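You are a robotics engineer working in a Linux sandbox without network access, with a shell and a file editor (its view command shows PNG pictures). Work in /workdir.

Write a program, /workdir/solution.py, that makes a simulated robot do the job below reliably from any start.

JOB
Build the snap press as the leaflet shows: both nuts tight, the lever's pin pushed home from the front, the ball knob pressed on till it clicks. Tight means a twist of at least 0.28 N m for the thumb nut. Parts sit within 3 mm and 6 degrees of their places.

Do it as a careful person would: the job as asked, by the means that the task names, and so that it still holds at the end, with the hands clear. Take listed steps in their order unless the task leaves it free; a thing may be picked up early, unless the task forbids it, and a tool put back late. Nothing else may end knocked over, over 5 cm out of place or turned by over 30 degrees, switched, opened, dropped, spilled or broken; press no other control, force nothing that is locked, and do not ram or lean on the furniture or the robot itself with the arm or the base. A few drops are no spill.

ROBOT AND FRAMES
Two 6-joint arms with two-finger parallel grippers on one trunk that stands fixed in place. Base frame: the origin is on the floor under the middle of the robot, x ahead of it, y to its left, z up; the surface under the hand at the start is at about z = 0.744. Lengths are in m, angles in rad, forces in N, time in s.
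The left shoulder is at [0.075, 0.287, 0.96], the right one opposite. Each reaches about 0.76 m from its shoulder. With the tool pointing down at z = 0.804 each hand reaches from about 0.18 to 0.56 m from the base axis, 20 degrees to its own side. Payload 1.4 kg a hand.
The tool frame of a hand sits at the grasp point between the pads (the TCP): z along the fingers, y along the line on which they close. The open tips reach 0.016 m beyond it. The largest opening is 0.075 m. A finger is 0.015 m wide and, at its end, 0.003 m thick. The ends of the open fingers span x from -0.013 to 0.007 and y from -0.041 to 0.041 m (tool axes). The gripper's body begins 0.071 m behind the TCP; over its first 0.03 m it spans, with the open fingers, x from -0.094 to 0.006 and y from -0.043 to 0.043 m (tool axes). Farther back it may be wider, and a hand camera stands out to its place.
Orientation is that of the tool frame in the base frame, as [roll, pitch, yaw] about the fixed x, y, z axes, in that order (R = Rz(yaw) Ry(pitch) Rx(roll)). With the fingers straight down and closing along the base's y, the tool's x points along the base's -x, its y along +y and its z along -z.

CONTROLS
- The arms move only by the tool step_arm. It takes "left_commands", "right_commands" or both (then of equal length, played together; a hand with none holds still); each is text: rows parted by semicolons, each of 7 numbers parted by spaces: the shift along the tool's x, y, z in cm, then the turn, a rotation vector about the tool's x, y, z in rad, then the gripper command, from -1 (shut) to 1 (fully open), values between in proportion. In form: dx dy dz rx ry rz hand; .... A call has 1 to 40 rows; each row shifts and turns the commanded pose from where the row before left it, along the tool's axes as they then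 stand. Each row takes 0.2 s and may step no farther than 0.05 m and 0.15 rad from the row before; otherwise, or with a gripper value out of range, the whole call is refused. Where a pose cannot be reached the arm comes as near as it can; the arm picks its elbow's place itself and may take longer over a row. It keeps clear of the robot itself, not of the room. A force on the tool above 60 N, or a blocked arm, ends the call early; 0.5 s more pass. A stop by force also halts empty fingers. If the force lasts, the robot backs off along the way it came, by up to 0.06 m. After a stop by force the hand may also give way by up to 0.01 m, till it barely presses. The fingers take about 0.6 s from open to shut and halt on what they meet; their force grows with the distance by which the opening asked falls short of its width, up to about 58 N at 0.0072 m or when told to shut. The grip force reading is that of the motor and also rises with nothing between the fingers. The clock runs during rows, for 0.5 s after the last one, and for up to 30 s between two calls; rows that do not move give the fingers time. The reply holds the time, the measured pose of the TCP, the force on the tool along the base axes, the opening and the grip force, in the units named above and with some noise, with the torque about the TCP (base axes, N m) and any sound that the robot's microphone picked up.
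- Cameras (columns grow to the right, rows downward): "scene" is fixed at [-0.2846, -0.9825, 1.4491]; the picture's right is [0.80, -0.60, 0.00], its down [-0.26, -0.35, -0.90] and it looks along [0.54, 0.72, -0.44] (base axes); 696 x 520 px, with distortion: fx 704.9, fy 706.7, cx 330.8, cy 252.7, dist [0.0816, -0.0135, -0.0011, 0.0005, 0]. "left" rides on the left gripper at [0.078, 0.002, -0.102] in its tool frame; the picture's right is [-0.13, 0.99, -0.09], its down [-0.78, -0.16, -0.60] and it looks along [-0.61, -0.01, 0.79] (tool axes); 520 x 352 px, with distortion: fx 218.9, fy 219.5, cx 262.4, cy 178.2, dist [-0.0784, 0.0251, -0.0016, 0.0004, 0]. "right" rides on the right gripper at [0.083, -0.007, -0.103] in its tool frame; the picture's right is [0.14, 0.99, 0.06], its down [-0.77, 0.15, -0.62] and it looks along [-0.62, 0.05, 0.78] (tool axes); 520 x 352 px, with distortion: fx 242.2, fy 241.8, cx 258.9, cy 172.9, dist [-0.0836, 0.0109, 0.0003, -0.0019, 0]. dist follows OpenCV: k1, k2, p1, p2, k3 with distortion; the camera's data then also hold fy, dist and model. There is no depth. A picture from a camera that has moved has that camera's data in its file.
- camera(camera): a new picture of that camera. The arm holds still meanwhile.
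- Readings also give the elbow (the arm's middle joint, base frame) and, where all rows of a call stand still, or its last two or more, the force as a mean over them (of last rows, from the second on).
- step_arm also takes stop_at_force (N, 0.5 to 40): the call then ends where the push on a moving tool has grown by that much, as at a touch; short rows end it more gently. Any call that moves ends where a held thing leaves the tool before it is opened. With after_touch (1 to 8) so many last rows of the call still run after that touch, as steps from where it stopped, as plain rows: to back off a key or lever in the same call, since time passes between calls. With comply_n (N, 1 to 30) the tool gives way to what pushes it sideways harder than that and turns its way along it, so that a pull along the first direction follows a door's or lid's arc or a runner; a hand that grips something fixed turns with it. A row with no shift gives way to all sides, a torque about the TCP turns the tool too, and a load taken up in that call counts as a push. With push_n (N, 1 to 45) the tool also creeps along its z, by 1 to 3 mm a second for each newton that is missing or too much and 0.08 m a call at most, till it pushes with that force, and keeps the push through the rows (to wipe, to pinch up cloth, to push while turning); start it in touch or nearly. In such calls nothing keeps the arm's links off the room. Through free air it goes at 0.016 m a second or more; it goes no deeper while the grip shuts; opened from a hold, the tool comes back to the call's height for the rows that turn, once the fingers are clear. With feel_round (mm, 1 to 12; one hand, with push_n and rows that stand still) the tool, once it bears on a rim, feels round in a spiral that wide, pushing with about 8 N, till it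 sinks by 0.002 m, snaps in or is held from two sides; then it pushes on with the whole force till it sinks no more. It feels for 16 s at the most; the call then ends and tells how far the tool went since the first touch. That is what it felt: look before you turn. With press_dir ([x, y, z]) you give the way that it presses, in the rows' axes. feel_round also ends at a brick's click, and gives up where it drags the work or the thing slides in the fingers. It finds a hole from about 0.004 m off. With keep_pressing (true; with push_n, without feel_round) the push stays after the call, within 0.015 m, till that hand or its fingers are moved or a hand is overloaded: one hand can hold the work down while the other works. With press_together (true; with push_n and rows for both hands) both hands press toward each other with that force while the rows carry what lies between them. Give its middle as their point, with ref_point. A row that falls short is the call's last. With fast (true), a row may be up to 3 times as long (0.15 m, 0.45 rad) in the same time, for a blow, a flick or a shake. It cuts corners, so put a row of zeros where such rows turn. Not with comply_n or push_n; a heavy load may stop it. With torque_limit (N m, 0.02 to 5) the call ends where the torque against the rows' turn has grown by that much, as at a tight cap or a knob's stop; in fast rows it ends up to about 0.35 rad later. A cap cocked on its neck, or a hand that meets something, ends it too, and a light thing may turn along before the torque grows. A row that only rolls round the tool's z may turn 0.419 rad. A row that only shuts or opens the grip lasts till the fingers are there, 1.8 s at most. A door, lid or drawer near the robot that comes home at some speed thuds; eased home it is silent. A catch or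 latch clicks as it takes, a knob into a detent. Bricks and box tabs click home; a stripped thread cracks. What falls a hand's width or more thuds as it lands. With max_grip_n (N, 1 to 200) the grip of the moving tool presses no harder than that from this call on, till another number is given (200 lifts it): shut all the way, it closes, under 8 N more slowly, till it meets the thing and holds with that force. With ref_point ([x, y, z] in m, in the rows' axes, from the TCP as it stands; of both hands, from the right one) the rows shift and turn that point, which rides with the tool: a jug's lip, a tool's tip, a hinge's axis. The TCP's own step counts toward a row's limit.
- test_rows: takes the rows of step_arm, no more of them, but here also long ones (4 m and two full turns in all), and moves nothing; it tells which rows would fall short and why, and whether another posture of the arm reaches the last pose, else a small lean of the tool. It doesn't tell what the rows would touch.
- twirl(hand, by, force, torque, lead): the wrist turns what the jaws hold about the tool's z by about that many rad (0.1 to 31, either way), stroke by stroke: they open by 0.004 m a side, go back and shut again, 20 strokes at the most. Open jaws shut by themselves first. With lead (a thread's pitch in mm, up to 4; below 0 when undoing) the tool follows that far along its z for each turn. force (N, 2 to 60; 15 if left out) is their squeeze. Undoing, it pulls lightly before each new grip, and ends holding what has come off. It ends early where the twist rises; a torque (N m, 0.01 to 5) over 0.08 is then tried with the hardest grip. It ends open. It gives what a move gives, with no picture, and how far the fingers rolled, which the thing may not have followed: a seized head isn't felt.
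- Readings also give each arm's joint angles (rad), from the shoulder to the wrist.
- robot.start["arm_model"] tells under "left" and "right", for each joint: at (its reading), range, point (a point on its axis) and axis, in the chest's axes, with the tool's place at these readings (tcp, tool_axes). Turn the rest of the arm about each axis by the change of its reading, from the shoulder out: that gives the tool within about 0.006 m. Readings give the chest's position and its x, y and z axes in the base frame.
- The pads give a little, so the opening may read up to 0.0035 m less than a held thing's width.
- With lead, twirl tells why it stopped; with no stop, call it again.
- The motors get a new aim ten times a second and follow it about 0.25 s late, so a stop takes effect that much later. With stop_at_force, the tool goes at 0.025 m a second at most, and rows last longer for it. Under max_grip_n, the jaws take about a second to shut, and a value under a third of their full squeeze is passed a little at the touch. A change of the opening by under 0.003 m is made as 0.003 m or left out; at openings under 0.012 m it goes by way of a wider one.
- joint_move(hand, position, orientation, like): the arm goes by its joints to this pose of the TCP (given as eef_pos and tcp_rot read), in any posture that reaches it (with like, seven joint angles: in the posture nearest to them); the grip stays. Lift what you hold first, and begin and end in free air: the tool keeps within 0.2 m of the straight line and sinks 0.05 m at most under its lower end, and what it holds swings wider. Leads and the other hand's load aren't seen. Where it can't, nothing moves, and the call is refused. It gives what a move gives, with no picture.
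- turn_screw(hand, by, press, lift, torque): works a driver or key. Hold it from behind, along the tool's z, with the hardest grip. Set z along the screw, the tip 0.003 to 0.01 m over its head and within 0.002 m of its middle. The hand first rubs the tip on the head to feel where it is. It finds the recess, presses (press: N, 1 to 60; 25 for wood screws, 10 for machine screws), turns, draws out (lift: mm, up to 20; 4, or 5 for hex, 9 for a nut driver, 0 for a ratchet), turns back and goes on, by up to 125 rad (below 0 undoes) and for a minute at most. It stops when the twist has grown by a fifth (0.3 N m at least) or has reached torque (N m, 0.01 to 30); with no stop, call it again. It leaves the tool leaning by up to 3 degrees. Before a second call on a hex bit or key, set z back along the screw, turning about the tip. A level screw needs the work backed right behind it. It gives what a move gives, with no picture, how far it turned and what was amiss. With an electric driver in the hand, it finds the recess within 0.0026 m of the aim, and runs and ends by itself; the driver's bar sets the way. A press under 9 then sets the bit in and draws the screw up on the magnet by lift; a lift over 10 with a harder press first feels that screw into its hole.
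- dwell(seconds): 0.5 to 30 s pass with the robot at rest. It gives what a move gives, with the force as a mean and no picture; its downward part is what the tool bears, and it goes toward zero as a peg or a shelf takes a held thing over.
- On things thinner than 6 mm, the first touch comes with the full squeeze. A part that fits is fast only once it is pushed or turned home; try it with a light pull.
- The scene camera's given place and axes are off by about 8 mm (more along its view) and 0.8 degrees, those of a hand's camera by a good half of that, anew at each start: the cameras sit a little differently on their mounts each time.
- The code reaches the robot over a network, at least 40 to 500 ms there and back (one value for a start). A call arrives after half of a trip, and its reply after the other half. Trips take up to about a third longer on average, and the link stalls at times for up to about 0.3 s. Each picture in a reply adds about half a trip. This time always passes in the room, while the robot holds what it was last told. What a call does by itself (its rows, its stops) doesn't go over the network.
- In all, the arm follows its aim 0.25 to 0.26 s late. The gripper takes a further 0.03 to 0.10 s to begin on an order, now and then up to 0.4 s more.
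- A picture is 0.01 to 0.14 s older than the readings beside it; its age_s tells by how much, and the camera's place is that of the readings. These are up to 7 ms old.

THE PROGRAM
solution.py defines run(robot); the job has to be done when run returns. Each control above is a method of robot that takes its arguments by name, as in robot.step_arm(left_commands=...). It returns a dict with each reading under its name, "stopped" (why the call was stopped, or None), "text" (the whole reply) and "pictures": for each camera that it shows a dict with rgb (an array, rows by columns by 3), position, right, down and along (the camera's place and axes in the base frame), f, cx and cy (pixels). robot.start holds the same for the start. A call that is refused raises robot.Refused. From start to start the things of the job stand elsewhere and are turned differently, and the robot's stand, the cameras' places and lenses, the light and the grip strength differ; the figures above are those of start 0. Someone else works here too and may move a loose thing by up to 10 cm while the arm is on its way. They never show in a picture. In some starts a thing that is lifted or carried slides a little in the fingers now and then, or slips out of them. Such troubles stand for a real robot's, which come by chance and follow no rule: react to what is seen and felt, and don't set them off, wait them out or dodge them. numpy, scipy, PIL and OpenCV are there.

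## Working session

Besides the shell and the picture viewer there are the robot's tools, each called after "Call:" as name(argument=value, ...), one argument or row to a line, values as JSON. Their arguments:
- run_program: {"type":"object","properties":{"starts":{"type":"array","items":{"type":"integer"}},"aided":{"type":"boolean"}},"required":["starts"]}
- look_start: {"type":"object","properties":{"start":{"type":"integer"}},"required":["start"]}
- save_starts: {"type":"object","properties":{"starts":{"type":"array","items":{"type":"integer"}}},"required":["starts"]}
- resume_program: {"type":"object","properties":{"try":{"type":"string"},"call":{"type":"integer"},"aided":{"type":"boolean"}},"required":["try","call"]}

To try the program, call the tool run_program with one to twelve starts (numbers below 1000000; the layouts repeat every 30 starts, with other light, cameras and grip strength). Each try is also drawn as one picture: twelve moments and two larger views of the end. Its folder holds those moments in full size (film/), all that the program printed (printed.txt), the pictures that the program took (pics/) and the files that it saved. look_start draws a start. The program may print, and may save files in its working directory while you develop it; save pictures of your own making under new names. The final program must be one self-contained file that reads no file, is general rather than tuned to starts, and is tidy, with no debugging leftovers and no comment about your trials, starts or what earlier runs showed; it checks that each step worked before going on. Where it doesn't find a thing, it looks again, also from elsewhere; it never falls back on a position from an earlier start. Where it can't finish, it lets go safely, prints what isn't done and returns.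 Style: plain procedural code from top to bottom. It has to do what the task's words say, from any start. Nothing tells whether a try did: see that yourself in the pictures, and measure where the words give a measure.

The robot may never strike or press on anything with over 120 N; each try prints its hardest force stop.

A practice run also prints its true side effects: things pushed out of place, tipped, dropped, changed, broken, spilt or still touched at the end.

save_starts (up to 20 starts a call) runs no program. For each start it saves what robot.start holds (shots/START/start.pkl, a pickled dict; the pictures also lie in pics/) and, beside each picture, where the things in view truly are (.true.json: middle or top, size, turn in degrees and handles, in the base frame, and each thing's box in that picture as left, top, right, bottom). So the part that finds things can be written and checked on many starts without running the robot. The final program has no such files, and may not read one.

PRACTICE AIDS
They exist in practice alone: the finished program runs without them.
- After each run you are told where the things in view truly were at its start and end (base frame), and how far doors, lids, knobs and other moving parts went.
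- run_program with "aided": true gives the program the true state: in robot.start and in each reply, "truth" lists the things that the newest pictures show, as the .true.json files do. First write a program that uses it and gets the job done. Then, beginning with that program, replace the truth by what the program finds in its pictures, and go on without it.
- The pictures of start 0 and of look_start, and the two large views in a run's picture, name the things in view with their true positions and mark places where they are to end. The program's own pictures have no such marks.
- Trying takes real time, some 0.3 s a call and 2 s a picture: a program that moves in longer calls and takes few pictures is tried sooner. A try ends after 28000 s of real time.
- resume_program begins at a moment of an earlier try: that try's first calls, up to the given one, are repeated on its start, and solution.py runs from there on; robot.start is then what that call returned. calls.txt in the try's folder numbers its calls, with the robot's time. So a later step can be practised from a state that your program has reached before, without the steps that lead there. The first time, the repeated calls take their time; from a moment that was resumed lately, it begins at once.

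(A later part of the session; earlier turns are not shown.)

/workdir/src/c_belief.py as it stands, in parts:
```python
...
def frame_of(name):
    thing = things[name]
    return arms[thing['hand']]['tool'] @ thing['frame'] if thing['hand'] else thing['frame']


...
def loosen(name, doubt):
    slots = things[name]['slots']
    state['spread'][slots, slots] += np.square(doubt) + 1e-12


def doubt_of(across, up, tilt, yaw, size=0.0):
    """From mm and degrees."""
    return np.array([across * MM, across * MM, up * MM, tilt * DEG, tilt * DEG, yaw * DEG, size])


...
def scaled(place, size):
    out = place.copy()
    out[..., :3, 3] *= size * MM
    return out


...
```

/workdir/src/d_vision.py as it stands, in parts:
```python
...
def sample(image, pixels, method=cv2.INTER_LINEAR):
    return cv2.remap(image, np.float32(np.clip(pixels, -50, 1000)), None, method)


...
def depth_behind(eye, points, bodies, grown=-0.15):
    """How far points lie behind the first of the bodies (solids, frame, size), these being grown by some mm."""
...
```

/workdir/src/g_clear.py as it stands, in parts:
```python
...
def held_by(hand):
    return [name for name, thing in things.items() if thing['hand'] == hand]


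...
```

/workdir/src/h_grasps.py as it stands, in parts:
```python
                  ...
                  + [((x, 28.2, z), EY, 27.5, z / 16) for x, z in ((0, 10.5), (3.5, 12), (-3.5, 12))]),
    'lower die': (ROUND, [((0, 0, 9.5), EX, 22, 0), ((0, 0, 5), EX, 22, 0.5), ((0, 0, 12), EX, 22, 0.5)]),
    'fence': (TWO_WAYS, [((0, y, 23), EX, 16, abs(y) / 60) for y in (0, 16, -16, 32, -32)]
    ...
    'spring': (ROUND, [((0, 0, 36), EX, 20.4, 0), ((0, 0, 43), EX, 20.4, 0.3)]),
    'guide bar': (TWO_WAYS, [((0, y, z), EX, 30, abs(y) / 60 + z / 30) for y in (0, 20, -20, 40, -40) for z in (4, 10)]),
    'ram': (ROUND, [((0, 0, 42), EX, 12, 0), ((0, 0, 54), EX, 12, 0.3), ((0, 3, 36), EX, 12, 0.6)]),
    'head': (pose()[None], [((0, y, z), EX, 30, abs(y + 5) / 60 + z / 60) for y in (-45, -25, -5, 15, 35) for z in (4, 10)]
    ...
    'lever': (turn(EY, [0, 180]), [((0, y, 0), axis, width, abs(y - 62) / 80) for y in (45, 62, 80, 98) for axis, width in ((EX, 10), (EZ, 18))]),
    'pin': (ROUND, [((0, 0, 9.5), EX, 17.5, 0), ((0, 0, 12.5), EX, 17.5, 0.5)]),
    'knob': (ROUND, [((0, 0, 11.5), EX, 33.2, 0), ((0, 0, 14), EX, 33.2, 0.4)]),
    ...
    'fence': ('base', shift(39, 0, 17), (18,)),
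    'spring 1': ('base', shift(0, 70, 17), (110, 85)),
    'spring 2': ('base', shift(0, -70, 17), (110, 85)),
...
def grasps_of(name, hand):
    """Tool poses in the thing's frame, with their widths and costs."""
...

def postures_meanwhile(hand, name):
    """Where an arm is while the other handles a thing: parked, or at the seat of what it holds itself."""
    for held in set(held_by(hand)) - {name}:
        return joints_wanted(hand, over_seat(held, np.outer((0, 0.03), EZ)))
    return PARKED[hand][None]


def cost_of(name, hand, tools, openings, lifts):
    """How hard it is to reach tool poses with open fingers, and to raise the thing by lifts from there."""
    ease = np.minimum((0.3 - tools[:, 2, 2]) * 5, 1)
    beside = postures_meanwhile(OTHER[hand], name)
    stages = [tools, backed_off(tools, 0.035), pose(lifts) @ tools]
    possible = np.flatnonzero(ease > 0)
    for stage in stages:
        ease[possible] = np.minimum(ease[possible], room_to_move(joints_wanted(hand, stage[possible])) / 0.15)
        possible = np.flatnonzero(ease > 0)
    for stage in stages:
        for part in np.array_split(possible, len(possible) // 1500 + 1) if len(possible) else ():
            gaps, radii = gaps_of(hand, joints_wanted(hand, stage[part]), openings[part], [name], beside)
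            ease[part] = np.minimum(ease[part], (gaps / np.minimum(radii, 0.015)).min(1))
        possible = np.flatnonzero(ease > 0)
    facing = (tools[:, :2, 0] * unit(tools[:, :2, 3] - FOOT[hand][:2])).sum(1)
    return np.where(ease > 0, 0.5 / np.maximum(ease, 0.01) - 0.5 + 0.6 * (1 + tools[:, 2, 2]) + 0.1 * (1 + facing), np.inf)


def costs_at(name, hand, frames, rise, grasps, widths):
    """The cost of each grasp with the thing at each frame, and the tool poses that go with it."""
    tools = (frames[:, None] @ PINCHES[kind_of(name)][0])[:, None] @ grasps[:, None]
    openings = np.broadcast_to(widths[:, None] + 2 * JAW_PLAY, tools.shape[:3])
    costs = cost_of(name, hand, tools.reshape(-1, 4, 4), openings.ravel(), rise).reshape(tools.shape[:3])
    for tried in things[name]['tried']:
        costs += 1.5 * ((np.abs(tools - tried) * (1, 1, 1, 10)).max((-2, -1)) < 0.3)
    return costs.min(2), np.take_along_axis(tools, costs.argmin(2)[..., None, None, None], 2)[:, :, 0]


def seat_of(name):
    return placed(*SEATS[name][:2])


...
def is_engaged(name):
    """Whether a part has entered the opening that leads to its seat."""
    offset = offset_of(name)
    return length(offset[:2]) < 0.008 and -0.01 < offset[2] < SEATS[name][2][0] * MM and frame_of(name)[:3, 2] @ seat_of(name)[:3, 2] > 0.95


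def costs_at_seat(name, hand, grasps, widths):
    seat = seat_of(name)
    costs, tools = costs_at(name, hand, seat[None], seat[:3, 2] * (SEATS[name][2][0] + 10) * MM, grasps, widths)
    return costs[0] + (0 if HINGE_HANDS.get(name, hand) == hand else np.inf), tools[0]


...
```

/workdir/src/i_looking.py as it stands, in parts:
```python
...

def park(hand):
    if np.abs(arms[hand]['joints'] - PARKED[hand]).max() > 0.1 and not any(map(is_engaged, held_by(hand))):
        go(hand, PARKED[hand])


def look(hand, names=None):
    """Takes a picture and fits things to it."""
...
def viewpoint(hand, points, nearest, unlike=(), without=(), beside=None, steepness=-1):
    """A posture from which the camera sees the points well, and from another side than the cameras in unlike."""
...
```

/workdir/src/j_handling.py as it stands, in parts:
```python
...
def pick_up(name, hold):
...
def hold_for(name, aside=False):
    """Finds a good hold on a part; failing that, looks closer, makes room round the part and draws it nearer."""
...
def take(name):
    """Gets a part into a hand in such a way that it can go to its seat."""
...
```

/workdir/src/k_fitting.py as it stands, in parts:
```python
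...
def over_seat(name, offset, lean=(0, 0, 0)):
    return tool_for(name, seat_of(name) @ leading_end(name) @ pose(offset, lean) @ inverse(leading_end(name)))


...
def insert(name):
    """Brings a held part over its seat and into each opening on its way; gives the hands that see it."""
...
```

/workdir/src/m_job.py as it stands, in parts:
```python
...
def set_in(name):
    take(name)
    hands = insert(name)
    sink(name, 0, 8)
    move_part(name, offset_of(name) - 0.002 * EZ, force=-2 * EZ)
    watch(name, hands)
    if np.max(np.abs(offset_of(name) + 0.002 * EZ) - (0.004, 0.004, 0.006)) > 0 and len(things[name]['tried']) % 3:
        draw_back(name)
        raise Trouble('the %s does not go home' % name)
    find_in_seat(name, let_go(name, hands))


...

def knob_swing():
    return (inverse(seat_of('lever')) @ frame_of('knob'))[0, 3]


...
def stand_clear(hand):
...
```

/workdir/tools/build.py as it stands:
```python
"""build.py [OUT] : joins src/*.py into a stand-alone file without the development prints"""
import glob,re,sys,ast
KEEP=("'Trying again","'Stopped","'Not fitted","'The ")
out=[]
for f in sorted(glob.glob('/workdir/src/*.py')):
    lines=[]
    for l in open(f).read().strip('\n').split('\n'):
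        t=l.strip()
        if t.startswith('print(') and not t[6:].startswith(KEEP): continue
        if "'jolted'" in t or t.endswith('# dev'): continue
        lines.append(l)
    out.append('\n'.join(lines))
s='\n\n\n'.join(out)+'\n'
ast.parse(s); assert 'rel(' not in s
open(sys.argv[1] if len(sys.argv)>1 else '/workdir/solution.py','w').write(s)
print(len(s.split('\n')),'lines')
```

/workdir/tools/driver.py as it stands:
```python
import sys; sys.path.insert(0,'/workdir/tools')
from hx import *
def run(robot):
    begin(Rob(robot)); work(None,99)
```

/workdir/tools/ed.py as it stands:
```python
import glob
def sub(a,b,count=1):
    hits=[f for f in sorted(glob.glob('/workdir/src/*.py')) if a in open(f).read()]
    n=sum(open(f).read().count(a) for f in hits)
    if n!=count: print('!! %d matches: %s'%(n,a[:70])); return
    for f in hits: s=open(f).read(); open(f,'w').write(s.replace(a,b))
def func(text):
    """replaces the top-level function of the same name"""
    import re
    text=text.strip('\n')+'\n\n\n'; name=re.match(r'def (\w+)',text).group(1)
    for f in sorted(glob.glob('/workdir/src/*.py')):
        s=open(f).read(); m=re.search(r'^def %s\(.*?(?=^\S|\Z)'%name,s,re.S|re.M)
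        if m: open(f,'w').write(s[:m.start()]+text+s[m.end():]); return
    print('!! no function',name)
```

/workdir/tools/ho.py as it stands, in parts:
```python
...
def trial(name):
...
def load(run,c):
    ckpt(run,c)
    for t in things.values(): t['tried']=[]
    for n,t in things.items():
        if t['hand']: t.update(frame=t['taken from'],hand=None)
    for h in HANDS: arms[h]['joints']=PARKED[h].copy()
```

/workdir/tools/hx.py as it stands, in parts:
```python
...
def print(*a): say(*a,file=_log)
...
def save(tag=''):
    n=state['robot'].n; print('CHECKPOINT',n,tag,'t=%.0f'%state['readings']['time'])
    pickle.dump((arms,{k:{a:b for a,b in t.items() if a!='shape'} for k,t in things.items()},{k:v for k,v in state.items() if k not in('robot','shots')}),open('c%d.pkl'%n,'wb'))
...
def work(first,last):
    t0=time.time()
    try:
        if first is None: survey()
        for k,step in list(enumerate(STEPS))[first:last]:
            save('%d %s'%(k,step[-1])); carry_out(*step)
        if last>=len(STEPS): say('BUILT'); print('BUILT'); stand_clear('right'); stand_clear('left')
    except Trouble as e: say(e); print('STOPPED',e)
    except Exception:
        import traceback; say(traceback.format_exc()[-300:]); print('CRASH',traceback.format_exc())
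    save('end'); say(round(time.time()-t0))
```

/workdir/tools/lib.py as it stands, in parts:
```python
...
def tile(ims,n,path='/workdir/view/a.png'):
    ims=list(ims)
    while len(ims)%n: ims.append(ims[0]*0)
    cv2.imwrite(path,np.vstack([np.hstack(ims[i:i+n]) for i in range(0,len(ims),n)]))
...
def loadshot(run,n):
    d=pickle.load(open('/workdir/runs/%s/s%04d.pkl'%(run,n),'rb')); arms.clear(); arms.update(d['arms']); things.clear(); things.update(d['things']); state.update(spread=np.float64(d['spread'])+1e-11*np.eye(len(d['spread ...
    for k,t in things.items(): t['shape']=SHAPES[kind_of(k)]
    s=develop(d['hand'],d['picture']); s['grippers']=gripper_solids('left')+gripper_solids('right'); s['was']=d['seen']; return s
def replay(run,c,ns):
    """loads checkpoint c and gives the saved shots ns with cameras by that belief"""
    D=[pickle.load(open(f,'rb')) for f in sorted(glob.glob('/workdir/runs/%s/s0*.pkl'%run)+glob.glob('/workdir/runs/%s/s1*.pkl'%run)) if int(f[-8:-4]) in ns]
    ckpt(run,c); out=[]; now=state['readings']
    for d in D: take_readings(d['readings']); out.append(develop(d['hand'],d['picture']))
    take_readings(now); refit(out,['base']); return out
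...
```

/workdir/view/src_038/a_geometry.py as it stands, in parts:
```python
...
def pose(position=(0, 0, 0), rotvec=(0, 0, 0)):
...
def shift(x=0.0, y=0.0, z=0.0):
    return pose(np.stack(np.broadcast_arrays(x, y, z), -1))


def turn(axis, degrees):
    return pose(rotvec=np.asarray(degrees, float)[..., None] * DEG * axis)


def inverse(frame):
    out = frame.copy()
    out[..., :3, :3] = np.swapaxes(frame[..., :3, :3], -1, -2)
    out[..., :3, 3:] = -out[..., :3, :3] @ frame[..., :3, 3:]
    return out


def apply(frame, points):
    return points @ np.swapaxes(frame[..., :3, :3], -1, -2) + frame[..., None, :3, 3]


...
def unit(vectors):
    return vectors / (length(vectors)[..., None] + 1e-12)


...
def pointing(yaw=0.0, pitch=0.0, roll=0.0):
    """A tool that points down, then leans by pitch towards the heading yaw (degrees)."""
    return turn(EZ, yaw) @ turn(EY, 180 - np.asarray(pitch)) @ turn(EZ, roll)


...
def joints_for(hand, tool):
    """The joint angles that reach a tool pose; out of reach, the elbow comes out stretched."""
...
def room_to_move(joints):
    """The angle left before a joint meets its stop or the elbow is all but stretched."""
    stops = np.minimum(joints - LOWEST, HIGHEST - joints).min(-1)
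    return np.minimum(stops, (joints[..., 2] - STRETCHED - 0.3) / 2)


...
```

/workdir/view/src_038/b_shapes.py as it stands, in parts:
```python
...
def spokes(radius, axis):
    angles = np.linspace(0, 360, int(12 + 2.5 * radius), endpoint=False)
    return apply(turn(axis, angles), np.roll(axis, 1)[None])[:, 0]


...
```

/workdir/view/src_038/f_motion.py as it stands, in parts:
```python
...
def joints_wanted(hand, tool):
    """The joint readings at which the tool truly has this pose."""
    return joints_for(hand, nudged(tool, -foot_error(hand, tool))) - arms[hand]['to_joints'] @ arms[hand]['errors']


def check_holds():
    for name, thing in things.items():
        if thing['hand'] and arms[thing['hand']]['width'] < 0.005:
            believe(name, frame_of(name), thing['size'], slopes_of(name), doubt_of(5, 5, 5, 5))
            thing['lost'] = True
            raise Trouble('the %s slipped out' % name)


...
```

```bash
cd /workdir/tools; python - <<'E'
from ed import *
func('''def postures_meanwhile(hand, name):
    """Where an arm is while the other brings a part to its seat: at rest, or at the hinge with its other part."""
    for held in set(held_by(hand)) - {name}:
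        return joints_wanted(hand, over_seat(held, np.outer((0, 0.03), EZ)))
    if name == 'lever' and hand == HINGE_HANDS['pin']:
        (costs,), (tools,) = costs_at('pin', hand, seat_of('pin')[None], np.zeros(3), *grasps_of('pin', hand)[:2])
        return joints_wanted(hand, tools[[costs.argmin()]])
    return rest_posture(hand)[None]
''')
sub("def postures_meanwhile(hand, name):",'''def rest_posture(hand):
    return arms[hand]['joints'] if any(map(is_engaged, held_by(hand))) else PARKED[hand]


def postures_meanwhile(hand, name):''')
sub("def cost_of(name, hand, tools, openings, lifts):","def cost_of(name, hand, tools, openings, lifts, beside=None):")
sub("    beside = postures_meanwhile(OTHER[hand], name)\n","    beside = rest_posture(OTHER[hand])[None] if beside is None else beside\n")
sub("def costs_at(name, hand, frames, rise, grasps, widths):","def costs_at(name, hand, frames, rise, grasps, widths, beside=None):")
sub("openings.ravel(), rise).reshape","openings.ravel(), rise, beside).reshape")
func('''def costs_at_seat(name, hand, grasps, widths):
    seat, rise = seat_of(name), (SEATS[name][2][0] + 10) * MM
    costs, tools = costs_at(name, hand, seat[None], seat[:3, 2] * rise, grasps, widths, postures_meanwhile(OTHER[hand], name))
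    return costs[0] + (0 if HINGE_HANDS.get(name, hand) == hand else np.inf), tools[0]
''')
func('''def park(hand):
    if np.abs(arms[hand]['joints'] - rest_posture(hand)).max() > 0.1:
        go(hand, PARKED[hand])
''')
E
python - <<'E'
from ho import *
load('038_start35',699); things['lever']['lost']=False; trial('lever')
load('038_start47',945)
b=frame_of('base')
for name,f in (('knob',shift(-.12,.12,.030)@turn(EX,180)),('head',shift(-.12,.0,.015)@turn(EY,90)),('head',shift(-.12,.0,.045)@turn(EX,155)),('lower die',shift(-.12,-.02,.011)@turn(EX,180)),('spring 1',shift(-.12,0,.01)@turn(EX,90)),('guide bar',shift(-.12,0,.015)@turn(EY,90)),('ram',shift(-.12,0,.01)@turn(EX,94)),('nut 1',shift(-.12,0,.013)@turn(EX,90)),('pin',shift(-.12,0,.0134)@turn(EX,180))):
    load('038_start47',945)
    for n in list(SEATS)[list(SEATS).index(name)+1:]: things[n]['lost']=True
    things[name]['frame']=b@f; trial(name)
E
```

```text
lever first left 15.7 [-1.     0.004 -0.012] 2
  seat inf aside inf
meeting lever left 6.5 4.4 15.5 0.45
  t 2
  seat inf aside 3.9
knob first right 12.2 [-0.  0. -1.] 1
  seat inf aside inf
meeting knob right 2.5 0.3 14.7 0.36
  t 1
  seat 0.2 aside inf
head first right 2.5 [-1. -0. -0.] 0
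  seat 0.6 aside 3.5
head first right 12.4 [-0.     0.423 -0.906] 1
  seat inf aside inf
meeting head right 3.2 1.0 34.9 0.32
  t 1
  seat 0.3 aside 2.9
lower die first right 17.1 [-0.  0. -1.] 2
  seat inf aside inf
meeting lower die right 3.6 0.3 9.6 0.25
  t 2
  seat 0.2 aside inf
spring 1 first right 1.5 [-0.  1.  0.] 0
  seat 0.6 aside 5.6
guide bar first left inf [-1. -0. -0.] 1
ram first left 2.3 [-0.     0.998 -0.07 ] 0
  seat 0.5 aside 4.6
nut 1 first left 1.0 [-0.  1.  0.] 0
  seat 0.5 aside inf
pin first left inf [-0.  0. -1.] 1/workdir/src/h_grasps.py:99: RuntimeWarning: divide by zero encountered in divide
  ease[part] = np.minimum(ease[part], (gaps / np.minimum(radii, 0.015)).min(1))
```

```bash
cd /workdir/tools; python - <<'E'
from ed import *
sub("openings[part], [name], beside)","openings[part], [name] + held_by(hand), beside)")
sub("for y in (0, 20, -20, 40, -40) for z in (4, 10)]),","for y in (0, 20, -20, 40, -40) for z in (4, 10)]\n                  + [((0, y, 6), EZ, 12, 1) for y in (18, -18)]),")
sub("((0, 0, 12.5), EX, 17.5, 0.5)]),","((0, 0, 12.5), EX, 17.5, 0.5), ((0, 0, -17), EX, 7.6, 2)]),")
sub("((0, 0, 12), EX, 22, 0.5)]),","((0, 0, 12), EX, 22, 0.5), ((0, 0, -9), EX, 11.5, 1)]),")
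sub("['width'] < 0.005:","['width'] < 0.004:")
E
awk '/CHECKPOINT.*11 knob/{f=1} f' ../runs/038_start40/log.txt | grep -v "^      " | sed 's/  */ /g' | cut -c1-110 | sed -n '14,50p'; cat mm.py
```

```text
slid? knob 0.2445794
slid? knob 0.66850805
 look 1445 r nu63 le56
 look 1447 l ba59 nu52 le46 kn69
 look 1448 r nu55 le56 kn52
 look 1450 l ba61 nu51 le55 kn46
 look 1451 r nu57 le60 kn46
 look 1453 l ba62 nu58 le54 kn49
 look 1454 r nu60 le60 kn48
 look 1456 l ba59 nu56 le56 kn49
 look 1457 r nu60 le61 kn60
 [1460] heard: thud
 look 1462 l ba68 nu59 he55 gu44 le50 di45 fe76
confirm knob [0.23] [ 0. 0. 18. 0. 0. 0.]
 look 1465 l sp61 nu58 gu58 le53 di46
 look 1467 l ba49 sp57 pe66 ra68 nu60! he34 gu49 le48 di42 fe78
confirm knob [0.31 0.3 ] [ 0. 0. -0.9 0. 0. 0. ]
find_near knob [0.4 0.4 0.37 0.37 0.37] [0.491 0.146 0.739] [0. 0. 1.]
confirm knob [0.77 0.68] [ -40.4 131.3 44.7 33.3 -111.5 106.6]
 look 1469 l ba67 sp75 nu68 le51
confirm knob [0.72] [ -39.6 131.4 43.8 33.4 -111.4 106.4]
pick knob left 1.1 skew 0
 look 1471 l ba56 sp67 sp54 ra71 nu88 lo46 ra53 pi56 he55 gu52 le50 di56 fe70 kn61
 look 1473 l ba57 sp55 sp52 ra75 nu77 lo63 ra62 pi56 he57 gu43 di64 fe53 kn48
 look 1476 l ba67! sp54 sp56 ra70 nu90 lo77 ra58 pi74 he57 gu47 di55 fe79 kn58
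grip knob left w 30.7 30.0 s 0.925 [1.1 0.9 1.3]
 look 1480 l ba58! nu90 pi64 kn70
carry knob 0.3
 look 1482 l ba61 nu44 le42 kn70
 look 1488 l ba56 nu34 le44 kn69
 look 1489 r nu57 le66 pi36 kn38
 look 1501 l ba53 nu37 le43 kn72
 look 1502 r nu49 le72 pi40 kn41
 look 1513 l ba53 nu26 le44 kn66
 look 1514 r nu47 le69 pi33 kn34
 look 1524 l ba48 nu31 le42 kn66
 look 1525 r nu48 le72 pi31 kn41
"""mm.py RUN scale cols [crop x0,y0,x1,y1] n n n : montage of annotated pictures"""
import sys,glob,cv2,numpy as np
run,k,cols=sys.argv[1],float(sys.argv[2]),int(sys.argv[3]); a=sys.argv[4:]; crop=None; ims=[]
for x in a:
    if ',' in x: crop=eval(x); continue
    if '_start' in x: run=x; continue
    f=min(glob.glob('/workdir/runs/%s/a[0-9]*.jpg'%run),key=lambda f:abs(int(f[-9:-5])-int(x))) if x.isdigit() else '/workdir/runs/%s/%s'%(run,x); im=cv2.imread(f)
    if crop: im=im[crop[1]:crop[3],crop[0]:crop[2]]
    im=cv2.resize(im,None,fx=k,fy=k,interpolation=cv2.INTER_AREA if k<1 else cv2.INTER_CUBIC); cv2.putText(im,x,(3,13),0,.45,(0,255,0)); ims.append(im)
while len(ims)%cols: ims.append(ims[0]*0)
cv2.imwrite('/workdir/view/a.png',np.vstack([np.hstack(ims[i:i+cols]) for i in range(0,len(ims),cols)]))
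```

```bash
cd /workdir/tools; python - <<'E'
from lib import *
ims=[]
for run,ns in (('038_start40',(1465,1467,1469,1471,1473,1476,1480,1489,1502,1514,1456,1457)),):
  for n in ns:
    s=loadshot(run,n)
    if n<1471: s=replay(run,sorted(int(f.split('/c')[-1][:-4]) for f in glob.glob('/workdir/runs/%s/c[0-9]*.pkl'%run))[-1],[n])[0]; d=pickle.load(open('/workdir/runs/%s/s1471.pkl'%run,'rb')); things['knob'].update(frame=d['things']['knob']['frame'],hand=None)
    p=apply(inverse(s['camera'])@frame_of('knob'),np.array([[0,0,.0128]]))[0]; u=p[:2]/p[2]*s['f']+CANVAS/2; r=0.024/p[2]*s['f']
    im=cv2.warpAffine(np.uint8(np.clip(s['rgb'][:,:,::-1],0,255)),np.float32([[r/80,0,u[0]-r],[0,r/80,u[1]-r]]),(160,160),flags=cv2.INTER_CUBIC|cv2.WARP_INVERSE_MAP)[::-1,::-1].copy()
    cv2.putText(im,'%d %.0f'%(n,p[2]*1000),(3,13),0,.45,(0,255,0)); ims.append(im)
tile(ims,6)
E
```

```text
(no output)
```

View /workdir/view/a.png

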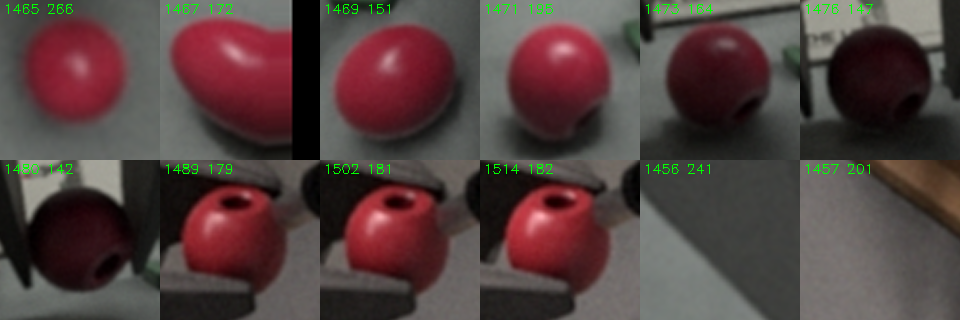

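```bash
cd /workdir/tools; python - <<'E'
from ed import *
sub("def knob_swing():",'''def bore_evidence(shot, frames):
    """How much a picture speaks for each frame of the knob, by a dark spot where its bore would be; 0 where it does not show."""
    seen_as = inverse(shot['camera']) @ frames
    points = apply(seen_as, np.vstack([radius * spokes(0, EZ) for radius in (0.003, 0.007)]))
    pixels = points[..., :2] / points[..., 2:] * shot['f'] + CANVAS / 2
    bore, rim = np.split(np.log(np.maximum(sample(shot['rgb'], pixels)[..., 0], 0) + 5), 2, 1)
    hidden = depth_behind(shot['camera'][:3, 3], frames[:, :3, 3], shot['grippers'], 3) > 0
    facing = (unit(seen_as[:, :3, 3]) * seen_as[:, :3, 2]).sum(1) > 0.35
    return (np.percentile(rim, 25, 1) - np.percentile(bore, 75, 1) - 0.15) * (facing & ~hidden & sample(shot['valid'], pixels).all(1))


def find_bore(name):
    """Shows a knob that may have rolled to the other hand's camera, till its bore is seen."""
    hand, thing = things[name]['hand'], things[name]
    turns = scaled(shift(z=13.8) @ pose(rotvec=Rotation.random(6000, 0).as_rotvec()) @ shift(z=-13.8), thing['size'])
    evidence = bore_evidence(look(hand), frame_of(name) @ turns)
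    for roll in (90, -90, 0, 60, -60):
        if evidence.max() > 0.2:
            break
        park(OTHER[hand])
        go(hand, joints_for(hand, shift(0.42, 0, 1.04) @ pointing(-50 * np.sign(FOOT[hand][1]), 85, roll)))
        view = viewpoint(OTHER[hand], (frame_of(name) @ turns[np.argsort(-evidence)[:600]] @ shift(z=-0.003))[:, :3, 3], 0.13)
        if view is not None:
            go(OTHER[hand], view)
            evidence += bore_evidence(look(OTHER[hand]), frame_of(name) @ turns)
    print('bore', evidence.max().round(2), np.round(np.arccos(turns[evidence.argmax(), 2, 2]) / DEG), (evidence == 0).mean().round(2))
    thing['frame'] = thing['frame'] @ turns[(evidence + 0.03 * turns[:, 2, 2]).argmax()]
    loosen(name, doubt_of(1, 1, 4, 4))


def knob_swing():''')
sub('''    take(name)
    hand, hands = things[name]['hand'], insert(name)
    clicked''','''    if 'taken from' in things[name] and not is_engaged(name):
        if not things[name]['hand']:
            pick_up(name, hold_for(name))
        find_bore(name)
    take(name)
    hand, hands = things[name]['hand'], insert(name)
    clicked''')
E
python - <<'E'
from lib import *
R=pose(rotvec=Rotation.random(6000, 0).as_rotvec())
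for run,ns in (('038_start40',(1471,1473,1476,1480,1482,1488,1489,1501,1502,1513,1514)),('038_start47',sorted(int(f[-8:-4]) for f in glob.glob('/workdir/runs/038_start47/s09[4-9]*.pkl'))[-11:])):
  for n in ns:
    s=loadshot(run,n); T=scaled(shift(z=13.8)@R@shift(z=-13.8),things['knob']['size']); e=bore_evidence(s,frame_of('knob')@T); k=np.where(e!=0,e,-9).argmax()
    h=things['knob']['hand']; F=things['knob']['frame']@T[k]
    print(n,s['hand'][0],e[k].round(2),(e!=0).mean().round(2),F[:3,2].round(2),end=' | ')
  print()
for hand in HANDS:
  for roll in (90,-90,0): print(room_to_move(joints_for(hand, shift(0.42, 0, 1.04) @ pointing(-50 * np.sign(FOOT[hand][1]), 85, roll))).round(2),end=' ')
E
```

```text
1471 l -0.16 0.29 [ 0.7  -0.53  0.48] | 1473 l -0.0 0.28 [0.74 0.43 0.51] | 1476 l 0.22 0.27 [0.69 0.49 0.54] | 1480 l 0.69 0.27 [-0.84  0.54  0.02] | 1482 l 0.29 0.3 [-0.85  0.53  0.03] | 1488 l 0.26 0.3 [-0.84  0.54  0.04] | 1489 r 0.39 0.23 [-0.92  0.4   0.04] | 1501 l 0.25 0.3 [-0.84  0.54  0.04] | 1502 r 0.42 0.23 [-0.93  0.36  0.06] | 1513 l 0.28 0.3 [-0.86  0.5   0.04] | 1514 r 0.47 0.24 [-0.91  0.42  0.04] | 
945 l -0.0 0.0 [ 0.03 -0.96  0.29] | 948 l -0.16 0.3 [ 0.17 -0.81  0.55] | 950 l -0.17 0.29 [-0.01 -0.73 -0.69] | 953 l -0.13 0.29 [ 0.01 -0.67 -0.74] | 959 l -0.01 0.29 [-0.1  -0.76  0.65] | 961 l -0.23 0.3 [-0.99 -0.    0.12] | 968 l -0.23 0.3 [-0.98  0.09 -0.17] | 969 r 1.06 0.21 [-0.61  0.05 -0.79] | 989 l -0.22 0.3 [-0.96  0.18 -0.2 ] | 990 r 0.31 0.2 [-0.58  0.07 -0.81] | 994 l -0.21 0.3 [ 0.02  0.66 -0.75] | 
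0.48 0.53 0.73 0.53 0.48 0.73 
```

```bash
cd /workdir; grep -c "def find_bore" src/m_job.py; python - <<'E'
s=open('tools/hx.py').read()
s=s.replace("except Trouble as e: say(e); print('STOPPED',e)","except Trouble as e: say(e); print('STOPPED',e); save('stop'); stand_clear('right'); stand_clear('left')")
open('tools/hx.py','w').write(s)
E
cp tools/driver.py solution.py; python tools/build.py /tmp/s.py; python -m pyflakes /tmp/s.py 2>&1 | head; df -h /workdir | tail -1; du -sh runs
```

```text
1
2056 lines
python3.13: No module named pyflakes
/dev/vda        252G  7.0G   75G   9% /
5.3G	runs
```

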